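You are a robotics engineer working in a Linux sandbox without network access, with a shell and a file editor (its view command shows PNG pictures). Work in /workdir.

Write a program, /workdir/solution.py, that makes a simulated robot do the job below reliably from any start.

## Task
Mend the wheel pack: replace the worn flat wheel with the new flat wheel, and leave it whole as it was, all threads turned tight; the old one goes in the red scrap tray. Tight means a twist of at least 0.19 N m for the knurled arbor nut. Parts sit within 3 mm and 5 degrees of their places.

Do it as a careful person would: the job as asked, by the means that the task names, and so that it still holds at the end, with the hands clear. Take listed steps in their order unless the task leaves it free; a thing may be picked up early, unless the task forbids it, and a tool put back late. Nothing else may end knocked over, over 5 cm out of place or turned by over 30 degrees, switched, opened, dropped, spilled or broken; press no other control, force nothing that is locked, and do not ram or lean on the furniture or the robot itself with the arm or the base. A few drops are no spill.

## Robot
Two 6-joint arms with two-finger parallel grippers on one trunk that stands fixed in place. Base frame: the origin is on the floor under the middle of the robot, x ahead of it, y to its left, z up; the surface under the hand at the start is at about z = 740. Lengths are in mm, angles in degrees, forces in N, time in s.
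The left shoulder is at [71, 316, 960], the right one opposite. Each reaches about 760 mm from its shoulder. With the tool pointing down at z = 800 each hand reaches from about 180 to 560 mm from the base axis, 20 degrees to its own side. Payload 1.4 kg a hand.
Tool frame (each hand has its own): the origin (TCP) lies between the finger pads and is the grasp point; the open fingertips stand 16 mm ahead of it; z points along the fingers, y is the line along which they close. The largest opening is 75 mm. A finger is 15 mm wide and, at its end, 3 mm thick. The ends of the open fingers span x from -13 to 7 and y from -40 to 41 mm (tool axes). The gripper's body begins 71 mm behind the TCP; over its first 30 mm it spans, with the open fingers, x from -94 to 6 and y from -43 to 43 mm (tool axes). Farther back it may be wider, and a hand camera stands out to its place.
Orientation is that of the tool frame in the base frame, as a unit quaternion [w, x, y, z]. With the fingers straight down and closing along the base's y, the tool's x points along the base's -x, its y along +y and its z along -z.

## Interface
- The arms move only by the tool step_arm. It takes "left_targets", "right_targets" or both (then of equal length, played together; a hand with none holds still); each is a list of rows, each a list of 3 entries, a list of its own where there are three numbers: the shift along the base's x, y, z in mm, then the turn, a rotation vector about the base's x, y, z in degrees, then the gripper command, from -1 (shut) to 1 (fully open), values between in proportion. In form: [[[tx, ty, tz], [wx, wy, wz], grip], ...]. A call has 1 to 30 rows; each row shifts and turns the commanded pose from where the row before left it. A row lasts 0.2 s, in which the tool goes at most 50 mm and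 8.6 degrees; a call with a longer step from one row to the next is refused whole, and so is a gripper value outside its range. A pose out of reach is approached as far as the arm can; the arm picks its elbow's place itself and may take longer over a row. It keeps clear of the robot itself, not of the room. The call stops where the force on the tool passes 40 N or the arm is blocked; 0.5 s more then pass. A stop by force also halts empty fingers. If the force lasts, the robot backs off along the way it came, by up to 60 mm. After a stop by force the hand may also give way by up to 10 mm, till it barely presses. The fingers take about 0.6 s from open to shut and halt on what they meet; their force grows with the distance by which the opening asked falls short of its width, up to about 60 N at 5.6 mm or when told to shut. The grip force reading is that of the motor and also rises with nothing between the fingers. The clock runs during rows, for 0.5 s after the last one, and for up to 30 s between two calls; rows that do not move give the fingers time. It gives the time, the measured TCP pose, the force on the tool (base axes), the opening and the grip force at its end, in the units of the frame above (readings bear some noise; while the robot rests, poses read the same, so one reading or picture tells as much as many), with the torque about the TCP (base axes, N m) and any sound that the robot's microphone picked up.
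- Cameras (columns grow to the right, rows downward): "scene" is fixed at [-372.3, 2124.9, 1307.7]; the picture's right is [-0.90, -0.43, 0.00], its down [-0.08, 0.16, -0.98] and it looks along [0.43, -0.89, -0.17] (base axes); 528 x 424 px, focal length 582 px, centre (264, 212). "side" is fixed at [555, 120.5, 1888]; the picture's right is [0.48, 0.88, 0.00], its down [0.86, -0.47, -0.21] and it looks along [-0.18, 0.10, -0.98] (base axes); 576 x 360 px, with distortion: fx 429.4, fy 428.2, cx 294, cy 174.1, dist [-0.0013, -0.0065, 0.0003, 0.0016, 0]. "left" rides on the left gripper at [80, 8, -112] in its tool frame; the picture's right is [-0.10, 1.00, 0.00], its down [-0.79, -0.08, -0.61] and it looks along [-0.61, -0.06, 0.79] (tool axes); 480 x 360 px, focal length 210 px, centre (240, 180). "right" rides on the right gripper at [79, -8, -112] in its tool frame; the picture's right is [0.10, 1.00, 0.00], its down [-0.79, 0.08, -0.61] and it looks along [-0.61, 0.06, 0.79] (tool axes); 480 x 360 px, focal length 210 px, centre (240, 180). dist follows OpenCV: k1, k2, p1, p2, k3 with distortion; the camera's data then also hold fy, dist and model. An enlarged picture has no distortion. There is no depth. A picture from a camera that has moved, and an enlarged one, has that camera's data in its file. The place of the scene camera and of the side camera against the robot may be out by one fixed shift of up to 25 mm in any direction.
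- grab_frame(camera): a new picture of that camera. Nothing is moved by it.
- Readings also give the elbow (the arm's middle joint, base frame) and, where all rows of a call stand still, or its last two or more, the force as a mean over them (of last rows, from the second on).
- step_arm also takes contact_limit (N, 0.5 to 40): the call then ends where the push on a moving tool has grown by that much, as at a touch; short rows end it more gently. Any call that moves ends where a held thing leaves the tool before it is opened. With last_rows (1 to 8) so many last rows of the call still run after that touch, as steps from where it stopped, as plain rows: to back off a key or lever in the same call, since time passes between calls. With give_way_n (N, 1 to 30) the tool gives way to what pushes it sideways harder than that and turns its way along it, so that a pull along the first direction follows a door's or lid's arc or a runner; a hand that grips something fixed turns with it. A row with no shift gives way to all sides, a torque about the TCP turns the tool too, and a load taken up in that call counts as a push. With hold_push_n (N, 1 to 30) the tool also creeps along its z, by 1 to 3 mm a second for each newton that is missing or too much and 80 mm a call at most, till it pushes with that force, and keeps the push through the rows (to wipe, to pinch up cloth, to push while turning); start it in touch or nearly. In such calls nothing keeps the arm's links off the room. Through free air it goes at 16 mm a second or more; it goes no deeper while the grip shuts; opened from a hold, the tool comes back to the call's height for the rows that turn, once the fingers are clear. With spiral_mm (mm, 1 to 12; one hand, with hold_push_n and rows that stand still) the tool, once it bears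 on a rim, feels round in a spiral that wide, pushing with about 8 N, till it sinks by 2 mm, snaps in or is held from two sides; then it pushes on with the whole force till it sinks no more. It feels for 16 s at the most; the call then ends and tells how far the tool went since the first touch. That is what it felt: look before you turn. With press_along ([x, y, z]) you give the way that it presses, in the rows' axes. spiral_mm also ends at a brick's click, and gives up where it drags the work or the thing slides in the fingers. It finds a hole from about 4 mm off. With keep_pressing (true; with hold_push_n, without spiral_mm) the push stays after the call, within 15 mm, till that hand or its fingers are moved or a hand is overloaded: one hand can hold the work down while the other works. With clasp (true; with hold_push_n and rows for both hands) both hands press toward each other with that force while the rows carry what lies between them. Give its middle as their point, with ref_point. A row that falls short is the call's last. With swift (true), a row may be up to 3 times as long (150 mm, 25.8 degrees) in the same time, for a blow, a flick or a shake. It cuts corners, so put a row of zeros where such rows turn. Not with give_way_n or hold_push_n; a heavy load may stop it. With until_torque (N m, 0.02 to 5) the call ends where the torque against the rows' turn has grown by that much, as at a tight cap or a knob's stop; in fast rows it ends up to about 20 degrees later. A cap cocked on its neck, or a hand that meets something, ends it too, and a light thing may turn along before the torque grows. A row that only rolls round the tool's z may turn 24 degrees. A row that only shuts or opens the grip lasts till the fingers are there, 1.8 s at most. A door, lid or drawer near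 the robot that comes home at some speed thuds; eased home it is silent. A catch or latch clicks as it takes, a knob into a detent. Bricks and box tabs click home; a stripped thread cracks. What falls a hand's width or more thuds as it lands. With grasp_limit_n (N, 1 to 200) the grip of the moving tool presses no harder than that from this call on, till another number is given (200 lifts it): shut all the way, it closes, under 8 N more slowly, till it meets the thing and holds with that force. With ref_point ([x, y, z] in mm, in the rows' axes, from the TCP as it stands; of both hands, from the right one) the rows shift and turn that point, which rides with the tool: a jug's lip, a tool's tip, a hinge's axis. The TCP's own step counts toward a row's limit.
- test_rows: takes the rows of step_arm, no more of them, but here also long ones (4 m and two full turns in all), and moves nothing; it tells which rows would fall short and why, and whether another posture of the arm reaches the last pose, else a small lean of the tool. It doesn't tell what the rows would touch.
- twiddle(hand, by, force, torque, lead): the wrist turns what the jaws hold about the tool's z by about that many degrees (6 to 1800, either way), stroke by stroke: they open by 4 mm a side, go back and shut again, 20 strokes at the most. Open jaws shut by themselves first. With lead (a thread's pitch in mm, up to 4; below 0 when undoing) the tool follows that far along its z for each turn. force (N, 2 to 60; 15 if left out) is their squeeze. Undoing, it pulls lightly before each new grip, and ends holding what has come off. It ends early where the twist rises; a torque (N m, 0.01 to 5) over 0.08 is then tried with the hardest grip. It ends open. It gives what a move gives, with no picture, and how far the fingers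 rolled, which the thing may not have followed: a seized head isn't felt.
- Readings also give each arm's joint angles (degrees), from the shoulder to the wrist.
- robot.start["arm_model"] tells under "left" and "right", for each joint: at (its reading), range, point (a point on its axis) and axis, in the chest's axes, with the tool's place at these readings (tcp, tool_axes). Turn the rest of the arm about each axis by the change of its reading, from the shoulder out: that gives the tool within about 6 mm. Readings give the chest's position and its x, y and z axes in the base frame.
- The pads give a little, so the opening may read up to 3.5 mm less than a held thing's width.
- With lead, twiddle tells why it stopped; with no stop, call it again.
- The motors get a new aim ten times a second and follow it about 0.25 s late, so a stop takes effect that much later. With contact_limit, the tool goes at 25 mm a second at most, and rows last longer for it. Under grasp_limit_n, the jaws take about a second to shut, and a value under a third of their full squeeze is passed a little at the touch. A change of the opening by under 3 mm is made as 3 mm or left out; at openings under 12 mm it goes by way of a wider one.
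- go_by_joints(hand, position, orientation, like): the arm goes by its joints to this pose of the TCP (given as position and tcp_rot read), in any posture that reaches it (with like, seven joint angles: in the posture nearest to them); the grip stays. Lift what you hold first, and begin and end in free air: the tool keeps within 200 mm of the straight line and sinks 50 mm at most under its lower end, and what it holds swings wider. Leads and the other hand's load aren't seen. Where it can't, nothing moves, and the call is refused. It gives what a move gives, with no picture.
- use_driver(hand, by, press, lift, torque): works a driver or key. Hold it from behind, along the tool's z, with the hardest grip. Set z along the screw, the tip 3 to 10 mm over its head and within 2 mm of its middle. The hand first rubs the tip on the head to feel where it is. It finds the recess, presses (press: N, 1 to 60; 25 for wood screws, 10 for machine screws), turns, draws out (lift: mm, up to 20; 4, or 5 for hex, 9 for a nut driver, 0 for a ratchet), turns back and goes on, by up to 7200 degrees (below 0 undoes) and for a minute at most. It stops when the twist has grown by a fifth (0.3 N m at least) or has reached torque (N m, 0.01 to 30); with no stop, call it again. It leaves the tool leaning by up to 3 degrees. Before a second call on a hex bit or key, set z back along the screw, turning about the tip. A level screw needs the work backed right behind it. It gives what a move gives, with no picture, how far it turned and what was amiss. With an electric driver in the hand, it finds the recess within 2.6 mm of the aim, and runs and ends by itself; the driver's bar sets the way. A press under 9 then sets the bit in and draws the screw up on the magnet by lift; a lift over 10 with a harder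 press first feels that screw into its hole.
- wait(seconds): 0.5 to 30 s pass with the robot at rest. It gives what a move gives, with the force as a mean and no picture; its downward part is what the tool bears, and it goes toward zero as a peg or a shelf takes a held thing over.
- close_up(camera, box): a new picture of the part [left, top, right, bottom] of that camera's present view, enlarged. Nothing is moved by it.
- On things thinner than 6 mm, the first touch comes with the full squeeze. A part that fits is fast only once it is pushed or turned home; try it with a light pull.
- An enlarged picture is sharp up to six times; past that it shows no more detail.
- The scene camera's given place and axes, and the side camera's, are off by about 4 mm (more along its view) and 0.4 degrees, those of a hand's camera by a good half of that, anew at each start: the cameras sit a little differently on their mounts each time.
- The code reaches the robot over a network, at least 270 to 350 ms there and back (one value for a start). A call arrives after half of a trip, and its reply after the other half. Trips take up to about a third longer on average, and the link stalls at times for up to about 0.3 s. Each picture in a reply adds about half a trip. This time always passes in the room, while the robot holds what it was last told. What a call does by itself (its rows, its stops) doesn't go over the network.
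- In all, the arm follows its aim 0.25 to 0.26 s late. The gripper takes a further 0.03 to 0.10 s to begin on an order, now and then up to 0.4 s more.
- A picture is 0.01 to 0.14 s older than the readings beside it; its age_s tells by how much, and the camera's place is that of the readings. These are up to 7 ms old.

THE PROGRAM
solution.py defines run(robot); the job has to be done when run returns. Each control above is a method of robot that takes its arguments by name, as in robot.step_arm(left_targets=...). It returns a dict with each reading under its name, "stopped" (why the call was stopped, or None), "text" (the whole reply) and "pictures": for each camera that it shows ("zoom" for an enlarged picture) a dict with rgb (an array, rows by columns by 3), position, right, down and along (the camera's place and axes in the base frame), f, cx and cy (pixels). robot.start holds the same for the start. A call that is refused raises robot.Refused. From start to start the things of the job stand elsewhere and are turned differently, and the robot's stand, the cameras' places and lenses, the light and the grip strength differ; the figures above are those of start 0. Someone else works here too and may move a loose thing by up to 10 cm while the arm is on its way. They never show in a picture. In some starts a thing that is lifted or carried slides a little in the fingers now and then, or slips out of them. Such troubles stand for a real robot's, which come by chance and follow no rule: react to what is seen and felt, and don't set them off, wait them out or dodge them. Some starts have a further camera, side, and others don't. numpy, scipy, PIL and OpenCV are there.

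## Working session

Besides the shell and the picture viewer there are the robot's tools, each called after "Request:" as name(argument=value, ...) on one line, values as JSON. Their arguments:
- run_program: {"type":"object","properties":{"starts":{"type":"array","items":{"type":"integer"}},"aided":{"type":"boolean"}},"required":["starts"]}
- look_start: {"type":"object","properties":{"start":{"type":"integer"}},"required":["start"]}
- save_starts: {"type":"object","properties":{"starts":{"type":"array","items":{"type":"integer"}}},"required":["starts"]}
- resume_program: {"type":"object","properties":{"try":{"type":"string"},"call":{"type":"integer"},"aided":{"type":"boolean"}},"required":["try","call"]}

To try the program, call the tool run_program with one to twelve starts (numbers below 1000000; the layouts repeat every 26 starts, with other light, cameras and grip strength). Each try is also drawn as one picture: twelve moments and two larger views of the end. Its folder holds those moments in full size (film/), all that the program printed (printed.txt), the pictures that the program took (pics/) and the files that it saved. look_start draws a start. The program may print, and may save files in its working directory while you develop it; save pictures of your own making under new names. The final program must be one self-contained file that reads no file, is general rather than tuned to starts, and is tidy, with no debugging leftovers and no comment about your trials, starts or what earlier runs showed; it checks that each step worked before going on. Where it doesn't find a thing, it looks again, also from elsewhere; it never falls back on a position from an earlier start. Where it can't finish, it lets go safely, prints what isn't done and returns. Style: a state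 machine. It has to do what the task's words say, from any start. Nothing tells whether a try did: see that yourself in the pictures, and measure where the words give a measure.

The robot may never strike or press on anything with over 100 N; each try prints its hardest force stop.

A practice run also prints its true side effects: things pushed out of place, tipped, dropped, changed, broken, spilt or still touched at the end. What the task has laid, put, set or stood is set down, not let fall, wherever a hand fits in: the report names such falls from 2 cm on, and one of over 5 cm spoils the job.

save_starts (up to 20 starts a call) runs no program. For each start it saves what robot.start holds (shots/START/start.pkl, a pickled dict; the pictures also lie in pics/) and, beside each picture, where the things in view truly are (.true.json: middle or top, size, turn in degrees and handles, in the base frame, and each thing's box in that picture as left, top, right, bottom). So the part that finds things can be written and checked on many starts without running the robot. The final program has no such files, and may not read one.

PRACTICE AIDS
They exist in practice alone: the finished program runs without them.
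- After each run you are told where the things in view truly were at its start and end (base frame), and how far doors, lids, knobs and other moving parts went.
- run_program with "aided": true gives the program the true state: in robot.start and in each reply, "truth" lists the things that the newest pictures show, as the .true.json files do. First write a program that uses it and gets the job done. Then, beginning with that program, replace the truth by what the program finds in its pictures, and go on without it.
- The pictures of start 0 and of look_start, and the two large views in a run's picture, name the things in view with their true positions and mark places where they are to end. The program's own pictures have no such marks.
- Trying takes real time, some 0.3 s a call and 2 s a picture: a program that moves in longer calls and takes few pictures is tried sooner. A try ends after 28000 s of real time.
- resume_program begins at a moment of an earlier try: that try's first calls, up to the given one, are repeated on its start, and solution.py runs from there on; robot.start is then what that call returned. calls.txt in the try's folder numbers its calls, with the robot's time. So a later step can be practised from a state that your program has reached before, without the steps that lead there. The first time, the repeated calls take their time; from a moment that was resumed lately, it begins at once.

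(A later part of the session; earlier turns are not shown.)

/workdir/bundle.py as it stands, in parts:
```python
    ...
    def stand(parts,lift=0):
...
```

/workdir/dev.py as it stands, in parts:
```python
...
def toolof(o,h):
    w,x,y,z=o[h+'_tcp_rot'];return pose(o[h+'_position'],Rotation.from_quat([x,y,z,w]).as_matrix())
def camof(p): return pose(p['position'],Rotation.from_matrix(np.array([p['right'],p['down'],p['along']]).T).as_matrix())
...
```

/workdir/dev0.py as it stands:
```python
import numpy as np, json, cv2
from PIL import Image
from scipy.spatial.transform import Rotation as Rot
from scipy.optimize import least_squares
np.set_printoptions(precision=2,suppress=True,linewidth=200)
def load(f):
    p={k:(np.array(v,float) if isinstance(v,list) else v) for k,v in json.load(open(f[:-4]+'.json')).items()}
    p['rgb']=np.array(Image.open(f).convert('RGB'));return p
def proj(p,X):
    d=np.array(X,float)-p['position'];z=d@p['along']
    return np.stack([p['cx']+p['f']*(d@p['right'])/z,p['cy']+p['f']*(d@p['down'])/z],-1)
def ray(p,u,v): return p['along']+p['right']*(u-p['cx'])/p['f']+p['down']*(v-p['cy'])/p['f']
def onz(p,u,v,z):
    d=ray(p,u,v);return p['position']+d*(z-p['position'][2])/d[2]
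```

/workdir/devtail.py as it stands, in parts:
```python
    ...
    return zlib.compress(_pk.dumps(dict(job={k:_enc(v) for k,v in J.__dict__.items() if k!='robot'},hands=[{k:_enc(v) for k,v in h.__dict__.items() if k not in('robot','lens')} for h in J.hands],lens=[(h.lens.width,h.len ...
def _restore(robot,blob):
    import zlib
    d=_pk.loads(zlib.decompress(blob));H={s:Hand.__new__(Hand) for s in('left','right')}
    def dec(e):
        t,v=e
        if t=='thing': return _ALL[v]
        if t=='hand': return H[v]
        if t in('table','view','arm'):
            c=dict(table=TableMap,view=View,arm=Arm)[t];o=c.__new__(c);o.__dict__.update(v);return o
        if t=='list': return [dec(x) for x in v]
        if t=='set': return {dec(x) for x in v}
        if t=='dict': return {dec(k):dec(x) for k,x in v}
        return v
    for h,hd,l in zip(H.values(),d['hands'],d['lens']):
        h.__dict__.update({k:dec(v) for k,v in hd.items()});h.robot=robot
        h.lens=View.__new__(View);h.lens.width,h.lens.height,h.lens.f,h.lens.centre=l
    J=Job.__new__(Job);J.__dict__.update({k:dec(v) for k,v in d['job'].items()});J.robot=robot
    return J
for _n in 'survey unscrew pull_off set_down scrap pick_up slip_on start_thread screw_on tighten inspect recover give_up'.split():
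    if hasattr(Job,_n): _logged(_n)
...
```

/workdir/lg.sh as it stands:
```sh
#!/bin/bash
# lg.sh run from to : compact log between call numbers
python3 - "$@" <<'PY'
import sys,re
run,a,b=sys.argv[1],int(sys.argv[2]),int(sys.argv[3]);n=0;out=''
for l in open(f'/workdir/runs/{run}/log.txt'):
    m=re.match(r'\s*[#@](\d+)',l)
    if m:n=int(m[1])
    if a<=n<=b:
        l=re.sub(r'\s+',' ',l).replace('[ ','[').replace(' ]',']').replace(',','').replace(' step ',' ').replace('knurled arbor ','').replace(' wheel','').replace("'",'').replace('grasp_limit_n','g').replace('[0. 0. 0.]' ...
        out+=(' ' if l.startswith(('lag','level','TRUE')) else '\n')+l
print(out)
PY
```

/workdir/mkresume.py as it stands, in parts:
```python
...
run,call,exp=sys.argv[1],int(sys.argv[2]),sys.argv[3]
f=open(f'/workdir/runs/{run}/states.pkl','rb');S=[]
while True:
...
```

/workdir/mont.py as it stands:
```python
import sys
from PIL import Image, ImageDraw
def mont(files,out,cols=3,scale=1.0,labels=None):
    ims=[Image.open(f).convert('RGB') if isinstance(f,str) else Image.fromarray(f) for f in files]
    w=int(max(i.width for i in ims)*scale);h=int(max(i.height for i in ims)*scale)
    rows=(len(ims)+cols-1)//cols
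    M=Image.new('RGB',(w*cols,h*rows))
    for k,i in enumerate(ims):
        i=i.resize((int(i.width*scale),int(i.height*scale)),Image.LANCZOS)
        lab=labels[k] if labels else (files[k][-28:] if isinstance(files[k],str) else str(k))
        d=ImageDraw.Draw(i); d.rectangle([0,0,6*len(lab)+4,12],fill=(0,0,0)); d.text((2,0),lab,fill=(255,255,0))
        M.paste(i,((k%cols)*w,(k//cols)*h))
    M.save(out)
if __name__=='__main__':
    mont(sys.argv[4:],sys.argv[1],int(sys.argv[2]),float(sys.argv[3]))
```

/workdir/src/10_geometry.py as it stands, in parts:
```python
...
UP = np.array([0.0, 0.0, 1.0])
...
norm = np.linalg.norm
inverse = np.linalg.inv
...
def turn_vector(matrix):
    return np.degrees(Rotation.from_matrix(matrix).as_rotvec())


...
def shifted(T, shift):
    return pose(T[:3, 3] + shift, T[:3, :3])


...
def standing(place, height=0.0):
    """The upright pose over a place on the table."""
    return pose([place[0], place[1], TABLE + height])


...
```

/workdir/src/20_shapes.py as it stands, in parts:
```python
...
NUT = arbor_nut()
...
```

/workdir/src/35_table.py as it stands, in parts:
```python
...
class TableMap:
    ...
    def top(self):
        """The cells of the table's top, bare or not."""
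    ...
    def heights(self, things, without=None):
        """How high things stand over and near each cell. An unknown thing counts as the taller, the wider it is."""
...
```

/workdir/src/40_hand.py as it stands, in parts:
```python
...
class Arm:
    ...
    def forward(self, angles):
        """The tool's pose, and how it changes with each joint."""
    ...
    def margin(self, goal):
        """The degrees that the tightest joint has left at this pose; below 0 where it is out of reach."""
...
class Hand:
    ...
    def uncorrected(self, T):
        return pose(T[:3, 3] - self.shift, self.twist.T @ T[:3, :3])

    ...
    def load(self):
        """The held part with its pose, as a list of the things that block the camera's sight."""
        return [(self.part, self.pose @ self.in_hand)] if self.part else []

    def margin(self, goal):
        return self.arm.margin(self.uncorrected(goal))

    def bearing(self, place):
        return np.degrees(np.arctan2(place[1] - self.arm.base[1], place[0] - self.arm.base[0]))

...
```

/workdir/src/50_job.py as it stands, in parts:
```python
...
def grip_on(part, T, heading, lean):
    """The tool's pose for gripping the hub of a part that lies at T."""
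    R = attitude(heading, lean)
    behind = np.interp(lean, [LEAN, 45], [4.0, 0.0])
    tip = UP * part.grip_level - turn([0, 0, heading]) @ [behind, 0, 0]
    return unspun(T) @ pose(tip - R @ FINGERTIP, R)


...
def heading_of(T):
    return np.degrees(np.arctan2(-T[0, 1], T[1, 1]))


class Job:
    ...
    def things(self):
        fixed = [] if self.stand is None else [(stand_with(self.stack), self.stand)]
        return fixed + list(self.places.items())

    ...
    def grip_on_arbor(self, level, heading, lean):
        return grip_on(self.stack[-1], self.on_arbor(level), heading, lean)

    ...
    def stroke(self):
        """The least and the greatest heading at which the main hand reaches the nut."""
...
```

```bash
cd /workdir && cat >> dev.py <<'EOF'
def states(run):
    f=open(f'/workdir/runs/{run}/states.pkl','rb');S=[]
    while True:
        try:S.append(pickle.load(f))
        except EOFError:break
    return S
def jobat(run,call,robot=None):
    s=open('/workdir/devtail.py').read()
    g=dict(globals(),_pk=pickle);exec(s[s.index('_ALL='):s.index('for _n in')],g)
    return g['_restore'](robot,[x for x in states(run) if x[0]<=call][-1][2])
EOF
cat > t.py <<'EOF'
from dev import *
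J=jobat('010_start3',86);h=J.main;A=h.arm
def ik(goal):
    angles=np.array([0.0, 40, 0, 90, 50, 90, 0])
    for _ in range(60):
        T,Jm=A.forward(angles);error=np.r_[goal[:3,3]-T[:3,3],200*cv2.Rodrigues(goal[:3,:3]@T[:3,:3].T)[0].ravel()]
        step=np.degrees(np.linalg.solve(Jm.T@Jm+25*np.eye(6),Jm.T@error));angles[A.moving]+=step*min(1,25/np.abs(step).max())
    return angles,norm(error)
print(h.shift,turn_vector(h.twist),J.stroke())
for T in (h.read,h.aim,shifted(h.aim,-7*UP),shifted(h.aim,-14*UP)): print(T[:3,3],heading_of(T),A.margin(T),*ik(T))
EOF
python3 t.py; grep -h -A1 '^#' runs/010*/log.txt | grep -B1 -E 'lag \[[^]]*([4-9]|[1-9][0-9])\.[0-9 ][^]]*\]' | cut -c1-150 | grep -v '^--' | paste - - | sed 's/  */ /g' | cut -c1-260| head -50
```

```text
[ -2.52  20.24 -12.02] [0.61 6.06 0.31] [np.float64(-103.02534032161594), np.float64(86.97465967838406)]
[571.7 205.9 903.6] 86.66120540542066 11.197988303290813 [ 10.37  54.43   0.    41.76  76.82 104.58  97.19] 3.457650183405701e-13
[560.7 208.3 901.8] 86.74873092029488 8.6639304962642 [ 10.31  54.4    0.    41.91  79.35 104.54  97.26] 3.26540580689313e-13
[560.7 208.3 894.8] 86.74873092029488 10.559612568196698 [ 10.31  54.05   0.    44.16  77.45 104.54  97.26] 2.3437142008433856e-13
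[560.7 208.3 887.8] 86.74873092029488 12.352467534030993 [ 10.31  53.81   0.    46.19  75.65 104.54  97.26] 3.8131724593878115e-13
#73 t165 step l n4 [-0.4 0.8 7.7] [ 0.3 0.2 -0.4] -> [552.8, 312.4, 879.1] F [-14.9, -0.3, -10.2] T [0.01, -0.21, 0.01] w 36.5 26.3 	 lag [-0.5 0.4 -6.3] [0.05 0.45 0.22]
#80 t181 step l n4 [-1.5 0.3 6.8] [ 0.6 0.4 -0.3] -> [553.0, 311.5, 881.9] F [-9.1, 0.6, -7.6] T [0.02, -0.13, -0.02] w 37.1 26.9 	 lag [-0. -0.8 -5.2] [-0.07 0.59 0.25]
#87 t197 step l n4 [-0.3 -0.3 6.3] [-0.2 0.3 -0.6] -> [552.9, 312.6, 879.1] F [-10.6, -0.1, -6.7] T [-0.02, -0.08, -0.04] w 37.2 27.1 	 lag [-0.3 0.2 -6.3] [-0.01 0.53 -0.01]
#103 t224 step l n2 [ 0. 0. -5.] [0. 0. 0.] -> [437.1, 437.5, 758.0] F [1.5, 0.5, 13.6] T [0.17, 0.09, 0.0] w 36.3 47.1 	 lag [-0.8 -0.2 6. ] [0.22 0.44 0.3 ]
#123 t251 step l n2 [ 0. 0. -5.] [0. 0. 0.] -> [532.1, 502.6, 766.3] F [1.7, -0.1, 8.3] T [0.13, 0.15, 0.02] w 39.0 46.8 	 lag [-1.4 0. 4.5] [0. 0.24 0.09]
#147 t282 step l n2 [ 0. 0. -5.] [0. 0. 0.] -> [405.1, 343.4, 757.8] F [-1.9, -0.1, 13.9] T [-0.01, 0.27, 0.03] w 38.8 48.0 	 lag [-0. 0.5 4.5] [ 0.11 0.37 -0.03]
#167 t310 step l n2 [ 0. 0. -5.] [0. 0. 0.] -> [401.3, 213.6, 765.2] F [-5.7, 1.8, 15.8] T [-0.23, -0.03, -0.07] w 39.2 46.2 	 lag [-2.3 -0.6 4. ] [0.09 0.66 0.05]
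#179 t328 step l n15 [ 0.1 -0.8 87. ] [0. 0.1 0.1] {'grasp_limit_n': 50.0} -> [550.1, 313.7, 895.1] F [-2.9, 0.0, -3.8] T [0.01, -0.02, -0.04] w 39.3	 lag [-1.2 -0.4 -4.7] [-0.01 0.55 -0.1 ]
#187 t340 step l n2 [ 0. 0. -5.] [0. 0. 0.] -> [419.4, -23.8, 768.7] F [-0.7, 2.5, 12.5] T [-0.18, 0.32, -0.05] w 39.3 47.5 	 lag [-2.7 0.9 6.3] [-0.13 0.9 -0.02]
#193 t352 step r n11 [ 118.3 296.3 -210.1] [-2.8 3.2 25.5] -> [419.6, -19.2, 811.1] F [-5.6, -4.5, 0.6] T [0.04, -0.03, -0.01] w 56.0 0.1 	 lag [1.3 4.5 1.2] [ 0.4 -0.39 -0.3 ]
#213 t375 step r n2 [ 0. 0. -5.] [0. 0. 0.] -> [511.6, -256.7, 774.0] F [-2.9, 0.2, 14.1] T [-0.41, 0.11, -0.08] w 39.0 49.0 	 lag [-2.9 -1.9 5.6] [-0.85 0.86 -0.23]
#68 t167 step l n4 [-0.1 -1.8 6.5] [-0.4 0.3 -0.5] -> [454.1, 410.8, 878.7] F [-6.7, -1.6, -12.1] T [-0.09, -0.03, -0.02] w 37.4 30.5 	 lag [-0.4 -0.6 -5. ] [-0.12 0.42 0.01]
#75 t184 step l n5 [-0.5 0.1 8. ] [-0.2 0. -0.4] -> [453.7, 412.7, 880.3] F [-3.2, -1.4, -9.1] T [0.04, -0.09, -0.04] w 36.4 29.5 	 lag [-0.3 -0.4 -5.6] [-0.26 0.7 -0.09]
#110 t241 step l n2 [ 0. 0. -5.] [0. 0. 0.] -> [433.5, 251.5, 761.7] F [-2.6, 0.1, 12.3] T [-0.26, -0.02, -0.06] w 37.7 51.5 	 lag [-1.6 -0.8 4.1] [ 0.25 0.56 -0.28]
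#132 t272 step l n2 [ 0. 0. -5.] [0. 0. 0.] -> [563.3, 298.4, 757.7] F [1.4, -0.3, 10.3] T [-0.08, 0.16, -0.05] w 37.7 51.9 	 lag [-0.4 -0.4 5.5] [0.16 0.08 0.06]
#152 t302 step l n2 [ 0. 0. -5.] [0. 0. 0.] -> [528.9, 171.1, 764.4] F [-6.6, 1.5, 10.5] T [-0.24, -0.12, -0.02] w 38.1 52.3 	 lag [-2.3 -0.1 5. ] [-0.12 0.84 -0.03]
#174 t337 step l n2 [ 0. 0. -5.] [0. 0. 0.] -> [448.6, 46.8, 766.3] F [-2.6, 1.4, 11.1] T [-0.35, 0.01, -0.05] w 38.4 51.9 	 lag [-2.5 1.6 5.5] [-0.22 0.8 -0.18]
#200 t373 step r n2 [ 0. 0. -5.] [0. 0. 0.] -> [408.9, -156.5, 770.9] F [-7.0, -2.9, 20.9] T [-0.23, -0.1, -0.03] w 39.1 51.8 	 lag [-2.4 -1.9 6.2] [-0.49 0.71 0.1 ]
#16 t25 step l n11 [ 258. -88.4 -106.6] [ 13.7 1.9 -90.2] -> [570.3, 232.0, 916.1] F [-10.1, 1.6, -3.5] T [-0.08, -0.48, 0.05] w 56.0 0.1 	 lag [12.3 0.4 2.7] [-0.77 -3.19 0.1 ]
#69 t169 step l n4 [3.4 0.3 5.9] [-0.1 -0.6 0. ] -> [560.2, 209.3, 884.9] F [-14.5, 2.4, -7.2] T [-0.15, -0.83, 0.0] w 36.5 30.9 	 lag [ 1. -0.5 -5.6] [0.11 0.38 0.11]
#76 t187 step l n4 [ 2.8 -0.5 6.4] [-0.1 -0.6 -0.2] -> [559.5, 208.2, 886.3] F [-9.4, 2.0, -7.4] T [-0.09, -0.37, -0.01] w 37.1 30.6 	 lag [ 0.9 0.1 -5.5] [ 0.06 0.2 -0.01]
#84 t205 step l n2 [ 1.4 -0.1 7.1] [0. 0. 0.] {'grasp_limit_n': 50.0} -> [571.7, 205.9, 903.6] F [-1.0, 1.0, -2.1] T [-0.04, -0.48, 0.01] w 37.1 51.8	 lag [11. -2.4 1.8] [-0.42 -2.6 -0.12]
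#83 t173 step l n4 [1.3 1. 6.8] [ 0.3 -0.4 -0.6] -> [552.8, 215.0, 879.0] F [1.1, -0.6, -3.4] T [0.11, 0.1, 0.03] w 37.1 26.8 	 lag [ 0.4 0.7 -4.9] [ 0.12 0.05 -0.1 ]
#90 t186 step l n4 [1.2 0.2 6.2] [-0.1 -0.5 -0.1] -> [552.4, 214.9, 878.5] F [16.0, -1.8, -1.2] T [0.08, 0.32, -0.01] w 36.7 27.3 	 lag [ 0.4 0.9 -5. ] [-0.03 0.12 0.07]
#97 t202 step l n4 [1.7 0.5 7.4] [-0.1 -0.6 -0.5] -> [552.3, 214.9, 878.9] F [-4.2, 1.2, -7.0] T [0.02, 0.05, -0.03] w 37.1 27.5 	 lag [ 0.2 0.6 -6. ] [0.08 0.27 0.12]
#104 t216 step l n4 [1.4 0.7 7.7] [ 0.2 -0.6 -0.4] -> [552.3, 215.3, 881.9] F [2.1, -1.2, -4.7] T [0.02, 0.17, -0.01] w 37.4 25.8 	 lag [ 0.1 0.5 -4.5] [-0.16 0.22 -0.09]
#120 t242 step l n2 [ 0. 0. -5.] [0. 0. 0.] -> [435.7, 421.9, 757.8] F [-5.4, -2.9, 13.2] T [-0.05, -0.22, -0.02] w 36.3 44.3 	 lag [-0.9 -0.2 5.6] [0.19 0.21 0.01]
#140 t270 step l n2 [ 0. 0. -5.] [0. 0. 0.] -> [497.3, 517.4, 762.7] F [2.0, 2.4, 12.4] T [-0.01, 0.04, 0.0] w 38.2 49.3 	 lag [-0.5 0.1 5.8] [-0.24 0.18 -0.08]
#166 t303 step l n2 [ 0. 0. -5.] [0. 0. 0.] -> [546.1, 405.0, 757.6] F [-6.3, -1.5, 11.2] T [0.13, -0.14, 0.03] w 38.2 46.1 	 lag [-0.8 -0.3 5.8] [-0.13 0.11 -0.09]
#186 t330 step l n2 [ 0. 0. -5.] [0. 0. 0.] -> [401.3, 311.1, 763.5] F [-7.1, -0.9, 15.1] T [0.04, -0.13, -0.02] w 38.6 47.7 	 lag [-1.8 0.7 4.4] [0.11 0.43 0.04]
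#198 t349 step l n15 [-1.6 1.4 87.7] [-0.1 0.1 -0.1] {'grasp_limit_n': 50.0} -> [547.9, 215.4, 893.6] F [-0.1, 0.5, -3.7] T [0.0, -0.05, -0.02] w 38	 lag [-2. 0.2 -4. ] [0.14 0.68 0.05]
#206 t359 step l n2 [ 0. 0. -5.] [0. 0. 0.] -> [415.4, 23.7, 765.7] F [-1.8, 0.9, 9.8] T [-0.11, 0.16, -0.03] w 38.6 47.5 	 lag [-3. 0.3 4.1] [ 0.06 0.57 -0.02]
#230 t392 step r n2 [ 0. 0. -5.] [0. 0. 0.] -> [565.1, -227.6, 766.0] F [-3.6, 0.8, 8.1] T [-0.33, 0.0, -0.03] w 38.6 50.1 	 lag [-2.4 -0.6 5.7] [-0.23 0.65 -0.08]
#237 t404 step l n15 [ 105.5 -460.2 -209.5] [ 0.4 1.1 -40. ] -> [406.9, -143.0, 816.7] F [5.7, -6.4, 1.5] T [0.04, 0.04, -0.06] w 55.8 0.1 	 lag [ 4. -0. 4.1] [-0.29 -0.08 0.25]
#440 t620 step l n7 [ 0.2 1.4 -0.6] [ -0.8 -2.6 -43.2] -> [551.1, 218.1, 876.2] F [-3.7, -0.2, 4.1] T [0.03, 0.46, 0.08] w 36.3 49.7 	 lag [-0.6 0.2 4.2] [-0.36 -0.08 0.82]
```

```bash
cd /workdir && ./lg.sh 010_start3 16 20 | cut -c1-200; ls runs/010_start3/pics | tr '\n' ' ' | cut -c1-600; cat > t.py <<'EOF'
from dev import *
import re
for run,s in (('010_start3',3),('010_start1',1)):
  d=pickle.load(open(f'shots/{s}/start.pkl','rb'))
  M=inverse(toolof(d,'left'))@camof(d['pictures']['left'])
  R={}
  for l in open(f'runs/{run}/log.txt'):
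    m=re.match(r'#(\d+) t\d+ step l .*-> (\[.*?\])',l)
    if m:R[int(m[1])]=np.array(eval(m[2]))
  calls=[int(l.split()[0]) for l in open(f'runs/{run}/calls.txt') if 'close_up' in l]
  fs=sorted(glob.glob(f'runs/{run}/pics/*zoom.png'))
  print(len(calls),len(fs))
  for n,f in zip(calls,fs):
    T=camof(load(f))@inverse(M);k=max(x for x in R if x<n);e=T[:3,3]-R[k]
    if .6<norm(e)<50: print(n,f[-12:],e)
EOF
python3 t.py
```

```text
#16 t25 l n11 [258. -88.4 -106.6] [13.7 1.9 -90.2] -> [570.3 232.0 916.1] F [-10.1 1.6 -3.5] T [-0.08 -0.48 0.05] w 56.0 0.1 lag [12.3 0.4 2.7] [-0.77 -3.19 0.1]
@17 find pack span 8 s=0.22 at [567.86 226.6 748.73] d [10.3 -3.23 8.73] rot [-1.21 -2.74 -0.34]
@18 find pack span 30 s=0.79 at [544.97 209.49 742.44] d [-12.58 -20.34 2.44] rot [-0.69 1.99 -0.36] level 109.0 TRUE nut [553.0 215.0 857.0] -90.0 0 [849.0 865.0]
#19 t29 l n4 [-6.8 -18.5 -34.6] [-0.7 2. -0.4] -> [552.0 214.7 879.3] F [11.6 -1.5 1.2] T [0.04 0.06 -0.02] w 56.0 0.0 lag [0.8 1.6 0.5] [0.24 -0.03 -0.09]
@20 find pack span 8 s=0.75 at [568.8 227.77 739.29] d [11.25 -2.06 -0.71] rot [-0.33 -1.91 -0.01] level 108.8 TRUE nut [553.0 215.0 857.0] -90.0 0 [849.0 865.0]
000_left.json 000_left.png 000_right.json 000_right.png 000_scene.json 000_scene.png 000_side.json 000_side.png 003_zoom.json 003_zoom.png 004_zoom.json 004_zoom.png 006_left.json 006_left.png 007_right.json 007_right.png 008_zoom.json 008_zoom.png 009_left.json 009_left.png 011_right.json 011_right.png 012_zoom.json 012_zoom.png 013_left.json 013_left.png 014_right.json 014_right.png 015_zoom.json 015_zoom.png 017_left.json 017_left.png 018_right.json 018_right.png 021_zoom.json 021_zoom.png 022_zoom.json 022_zoom.png 024_zoom.json 024_zoom.png 031_zoom.json 031_zoom.png 038_zoom.json 038_zoo
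21 21
17 021_zoom.png [ 5.46 -1.41 -0.34]
18 022_zoom.png [ 6.25 -1.86  0.66]
20 024_zoom.png [-0.93 -1.22 -0.76]
25 031_zoom.png [-0.59 -1.26 -0.75]
30 038_zoom.png [-0.3  -1.08 -0.41]
35 045_zoom.png [ 0.44 -1.32  0.79]
40 052_zoom.png [ 0.52 -1.45  0.5 ]
45 059_zoom.png [-0.06 -0.86  0.14]
50 066_zoom.png [ 0.61 -1.2   0.46]
55 073_zoom.png [ 0.46 -1.07  0.85]
60 080_zoom.png [ 0.69 -1.66  0.45]
65 086_zoom.png [ 0.37 -1.24  0.65]
72 095_zoom.png [ 0.37 -1.24  0.68]
79 104_zoom.png [-0.38 -1.82 -0.63]
85 111_zoom.png [-1.3  -0.04 -0.22]
86 112_zoom.png [-1.31 -0.04 -0.22]
65 65
17 020_zoom.png [ 0.88 -0.32 -0.11]
19 023_zoom.png [ 0.   -0.66 -0.17]
29 036_zoom.png [ 0.48 -0.15  0.57]
34 043_zoom.png [ 0.14 -0.63  0.32]
39 050_zoom.png [-0.26 -0.37 -0.47]
49 064_zoom.png [-0.24 -0.35 -0.66]
69 091_zoom.png [ 0.06 -0.65  0.08]
76 099_zoom.png [-0.72 -0.47 -1.46]
90 116_zoom.png [-0.01 -0.94  0.55]
96 123_zoom.png [-0.26 -0.04  0.88]
97 124_zoom.png [-0.25 -0.05  0.88]
100 128_zoom.png [-0.6  -0.12 -0.13]
109 138_zoom.png [-0.26 -0.48  0.28]
111 140_zoom.png [-0.59  0.34 -0.49]
116 145_zoom.png [-0.12 -0.56 -0.21]
117 146_zoom.png [-0.12 -0.56 -0.21]
151 183_zoom.png [-0.29 -0.11  0.59]
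153 185_zoom.png [ 0.16 -1.03  0.66]
191 226_zoom.png [ 0.92 -0.71  0.57]
```

```bash
cd /workdir && cat >> dev.py <<'EOF'
def ik(A,goal):
    angles=np.array([0.0, 40, 0, 90, 50, 90, 0])
    for _ in range(60):
        T,Jm=A.forward(angles);error=np.r_[goal[:3,3]-T[:3,3],200*cv2.Rodrigues(goal[:3,:3]@T[:3,:3].T)[0].ravel()]
        step=np.degrees(np.linalg.solve(Jm.T@Jm+25*np.eye(6),Jm.T@error));angles[A.moving]+=step*min(1,25/np.abs(step).max())
    return angles
EOF
cat > t.py <<'EOF'
from dev import *
import re
for run,s in (('010_start3',3),('010_start1',1),('010_start8',8),('010_start18',18)):
  d=pickle.load(open(f'shots/{s}/start.pkl','rb'));J=jobat(run,20);A=J.main.arm
  M=inverse(toolof(d,'left'))@camof(d['pictures']['left'])
  calls=[int(l.split()[0]) for l in open(f'runs/{run}/calls.txt') if 'close_up' in l]
  fs=sorted(glob.glob(f'runs/{run}/pics/*zoom.png'))
  print(run,J.main.shift,turn_vector(J.main.twist),'cmd',ik(A,J.main.uncorrected(J.grip_on_arbor(145,J.stroke()[0],14))))
  for n,f in list(zip(calls,fs))[5:]:
    a=ik(A,camof(load(f))@inverse(M))
    if n<21 or 76<a[4]<90: print(n,a)
EOF
python3 t.py | head -60
```

```text
010_start3 [ 0.    0.   -9.99] [-0.17  5.42 -0.  ] cmd [  8.42  53.48   0.    40.9   81.43  77.   -94.76]
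17 [  8.13  52.95   0.    41.88  76.55  76.67 -94.86]
18 [  8.17  52.89   0.    41.81  76.42  76.67 -94.83]
20 [ 10.4   53.65   0.    48.41  75.27  76.4  -93.17]
85 [ 10.31  53.97   0.    42.65  76.46 104.32  97.22]
86 [ 10.31  53.97   0.    42.65  76.46 104.32  97.22]
010_start1 [ 0.   -0.   -3.73] [-0.8   1.07  0.  ] cmd [ -1.51  55.71   0.    37.97  82.67  77.   -79.39]
17 [ -1.21  56.14   0.    37.22  82.51  77.05 -78.7 ]
19 [ -1.17  53.56   0.    50.65  72.43  76.68 -79.48]
96 [ -1.5   55.76   0.    40.68  80.02 104.36  79.66]
97 [ -1.5   55.75   0.    40.7   80.   104.36  79.66]
010_start8 [ 0.    0.   -1.01] [ 2.28 -0.16  0.  ] cmd [  8.68  59.9    0.    30.61  83.39  75.   -64.81]
17 [  8.64  60.67   0.    28.59  84.79  75.07 -64.72]
19 [  8.84  56.9    0.    44.23  73.4   74.96 -64.22]
113 [  8.88  59.27   0.    35.01  79.96 100.76  64.53]
114 [  8.88  59.27   0.    35.02  79.96 100.76  64.53]
227 [ 45.64  85.54   0.     7.05  77.17 100.21  63.51]
234 [ 45.48  86.5    0.     7.13  76.33 100.06  63.36]
235 [ 45.48  86.49   0.     7.13  76.33 100.07  63.36]
424 [  9.07  57.59   0.    36.75  80.22 100.74  69.29]
426 [  8.79  57.8    0.    39.48  77.82 100.72  69.42]
427 [  8.79  57.79   0.    39.49  77.81 100.72  69.42]
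429 [  8.63  58.11   0.    39.09  77.93 100.71  69.42]
430 [  8.63  58.11   0.    39.09  77.93 100.71  69.42]
447 [ 8.55 59.29  0.   31.63 83.46 99.87 64.25]
010_start18 [-0.    0.   -0.66] [ 1.24 -0.28 -0.  ] cmd [-16.21  33.25   0.    77.53  71.19  74.96 -95.57]
17 [-16.32  32.62   0.    78.53  70.65  74.74 -95.41]
19 [-16.72  34.44   0.    83.49  63.84  74.71 -95.28]/workdir/dev.py:52: RuntimeWarning: divide by zero encountered in scalar divide
  step=np.degrees(np.linalg.solve(Jm.T@Jm+25*np.eye(6),Jm.T@error));angles[A.moving]+=step*min(1,25/np.abs(step).max())
```

View /workdir/runs/010_start3/film.png

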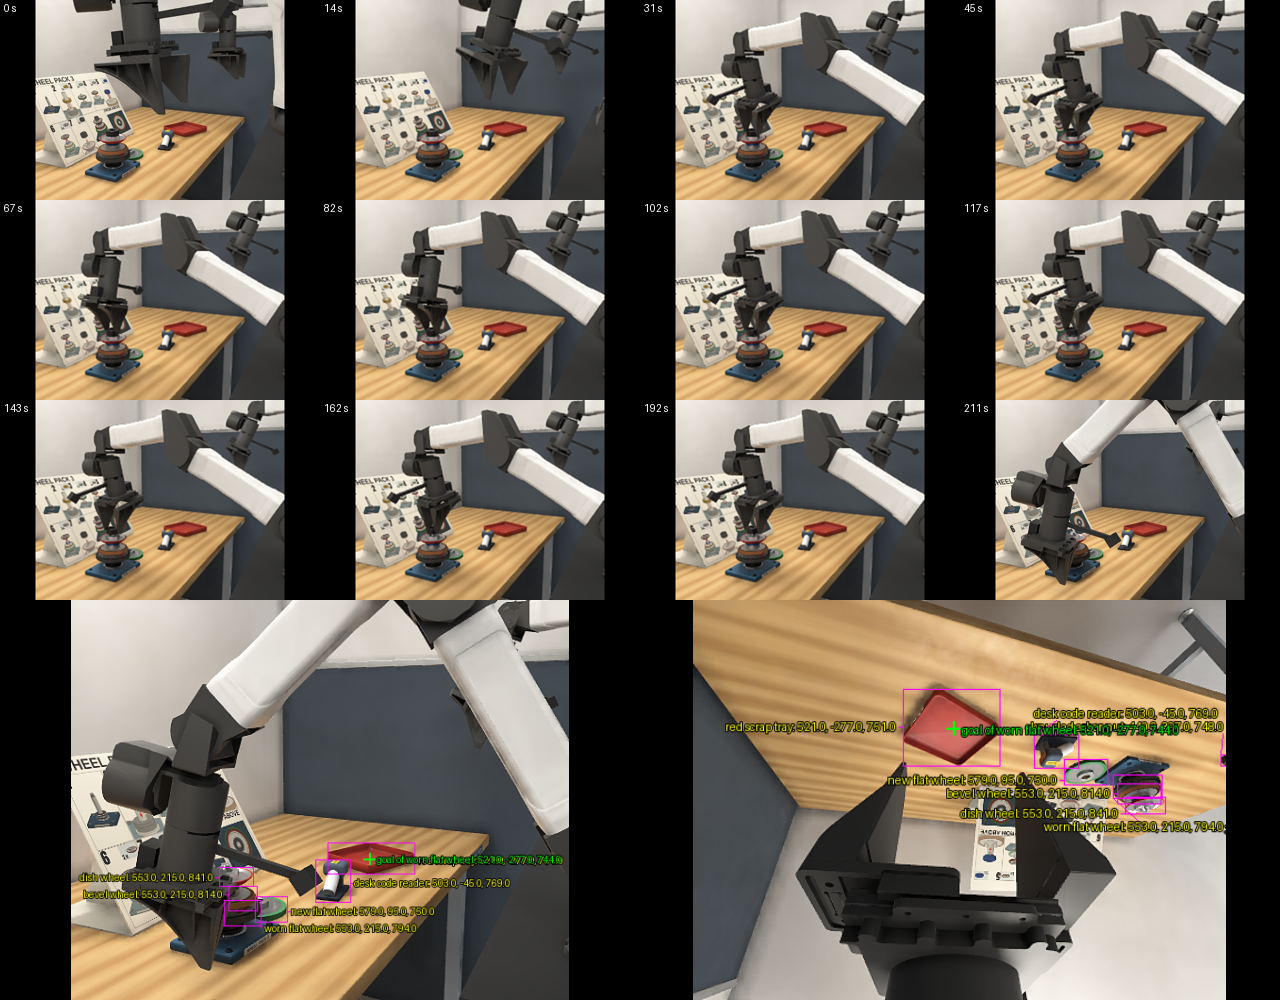

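```bash
cd /workdir && cat runs/010_start3/pics/021_zoom.json | tr -d '\n ' ; cat > t.py <<'EOF'
from dev import *
J=jobat('010_start3',86);h=J.main
print();print(ik(h.arm,shifted(h.pose,[553,215,740]-J.stand[:3,3])),ik(h.arm,h.pose))
for X in ((553,215),(553,315),(563,215),(503,215)):
  for lean in (14,18):
    print(X,lean,[round(h.arm.margin(grip_on(NUT,standing(X,126),h.bearing(X)+a,lean)),1) for a in (-95,-80,-70,-60,0,60,70,80,95)])
ims=[]
for run,n in (('010_start1',205),('010_start8',210),('010_start18',190),('010_start3',86)):
    J=jobat(run,n);H=J.table.heights(J.things())
    im=np.dstack([np.clip(H*2,0,255),J.table.bare*130,J.table.seen*80+J.table.top()*60]).astype(np.uint8)[::-1,::-1].copy();ims.append(im)
mont(ims,'v/a.png',2,1.6)
EOF
python3 t.py
```

```text
{"position":[590.5,332.4,1007.1],"right":[0.9318,-0.311,0.1871],"down":[-0.3407,-0.5718,0.7462],"along":[-0.1251,-0.7591,-0.6388],"f":458.6,"cx":309.8,"cy":392.7,"age_s":0.016}
[  9.75  64.85   0.    23.98  90.18 104.1   96.9 ] [  8.01  67.41   0.    18.87  92.29 104.06  95.1 ]
(553, 215) 14 [-1.0, np.float64(6.1), np.float64(9.9), np.float64(13.5), np.float64(23.7), np.float64(13.4), np.float64(9.9), np.float64(6.2), -1.0]
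(553, 215) 18 [-1.0, np.float64(7.6), np.float64(13.3), np.float64(18.4), np.float64(32.8), np.float64(18.4), np.float64(13.3), np.float64(7.7), -1.0]
(553, 315) 14 [np.float64(3.4), np.float64(9.1), np.float64(12.7), np.float64(16.0), np.float64(25.7), np.float64(16.0), np.float64(12.7), np.float64(9.2), np.float64(3.5)]
(553, 315) 18 [np.float64(1.4), np.float64(10.4), np.float64(15.6), np.float64(20.4), np.float64(34.4), np.float64(20.4), np.float64(15.7), np.float64(10.4), np.float64(1.5)]
(563, 215) 14 [-1.0, -1.0, np.float64(3.1), np.float64(7.2), np.float64(16.9), np.float64(7.3), np.float64(3.4), -1.0, -1.0]
(563, 215) 18 [-1.0, np.float64(1.4), np.float64(9.0), np.float64(14.7), np.float64(30.2), np.float64(14.8), np.float64(9.0), np.float64(1.5), -1.0]
(503, 215) 14 [np.float64(15.5), np.float64(20.1), np.float64(23.1), np.float64(25.9), np.float64(34.5), np.float64(25.9), np.float64(23.1), np.float64(20.1), np.float64(15.5)]
(503, 215) 18 [np.float64(14.1), np.float64(20.8), np.float64(25.1), np.float64(29.1), np.float64(41.5), np.float64(29.2), np.float64(25.2), np.float64(20.8), np.float64(14.1)]
```

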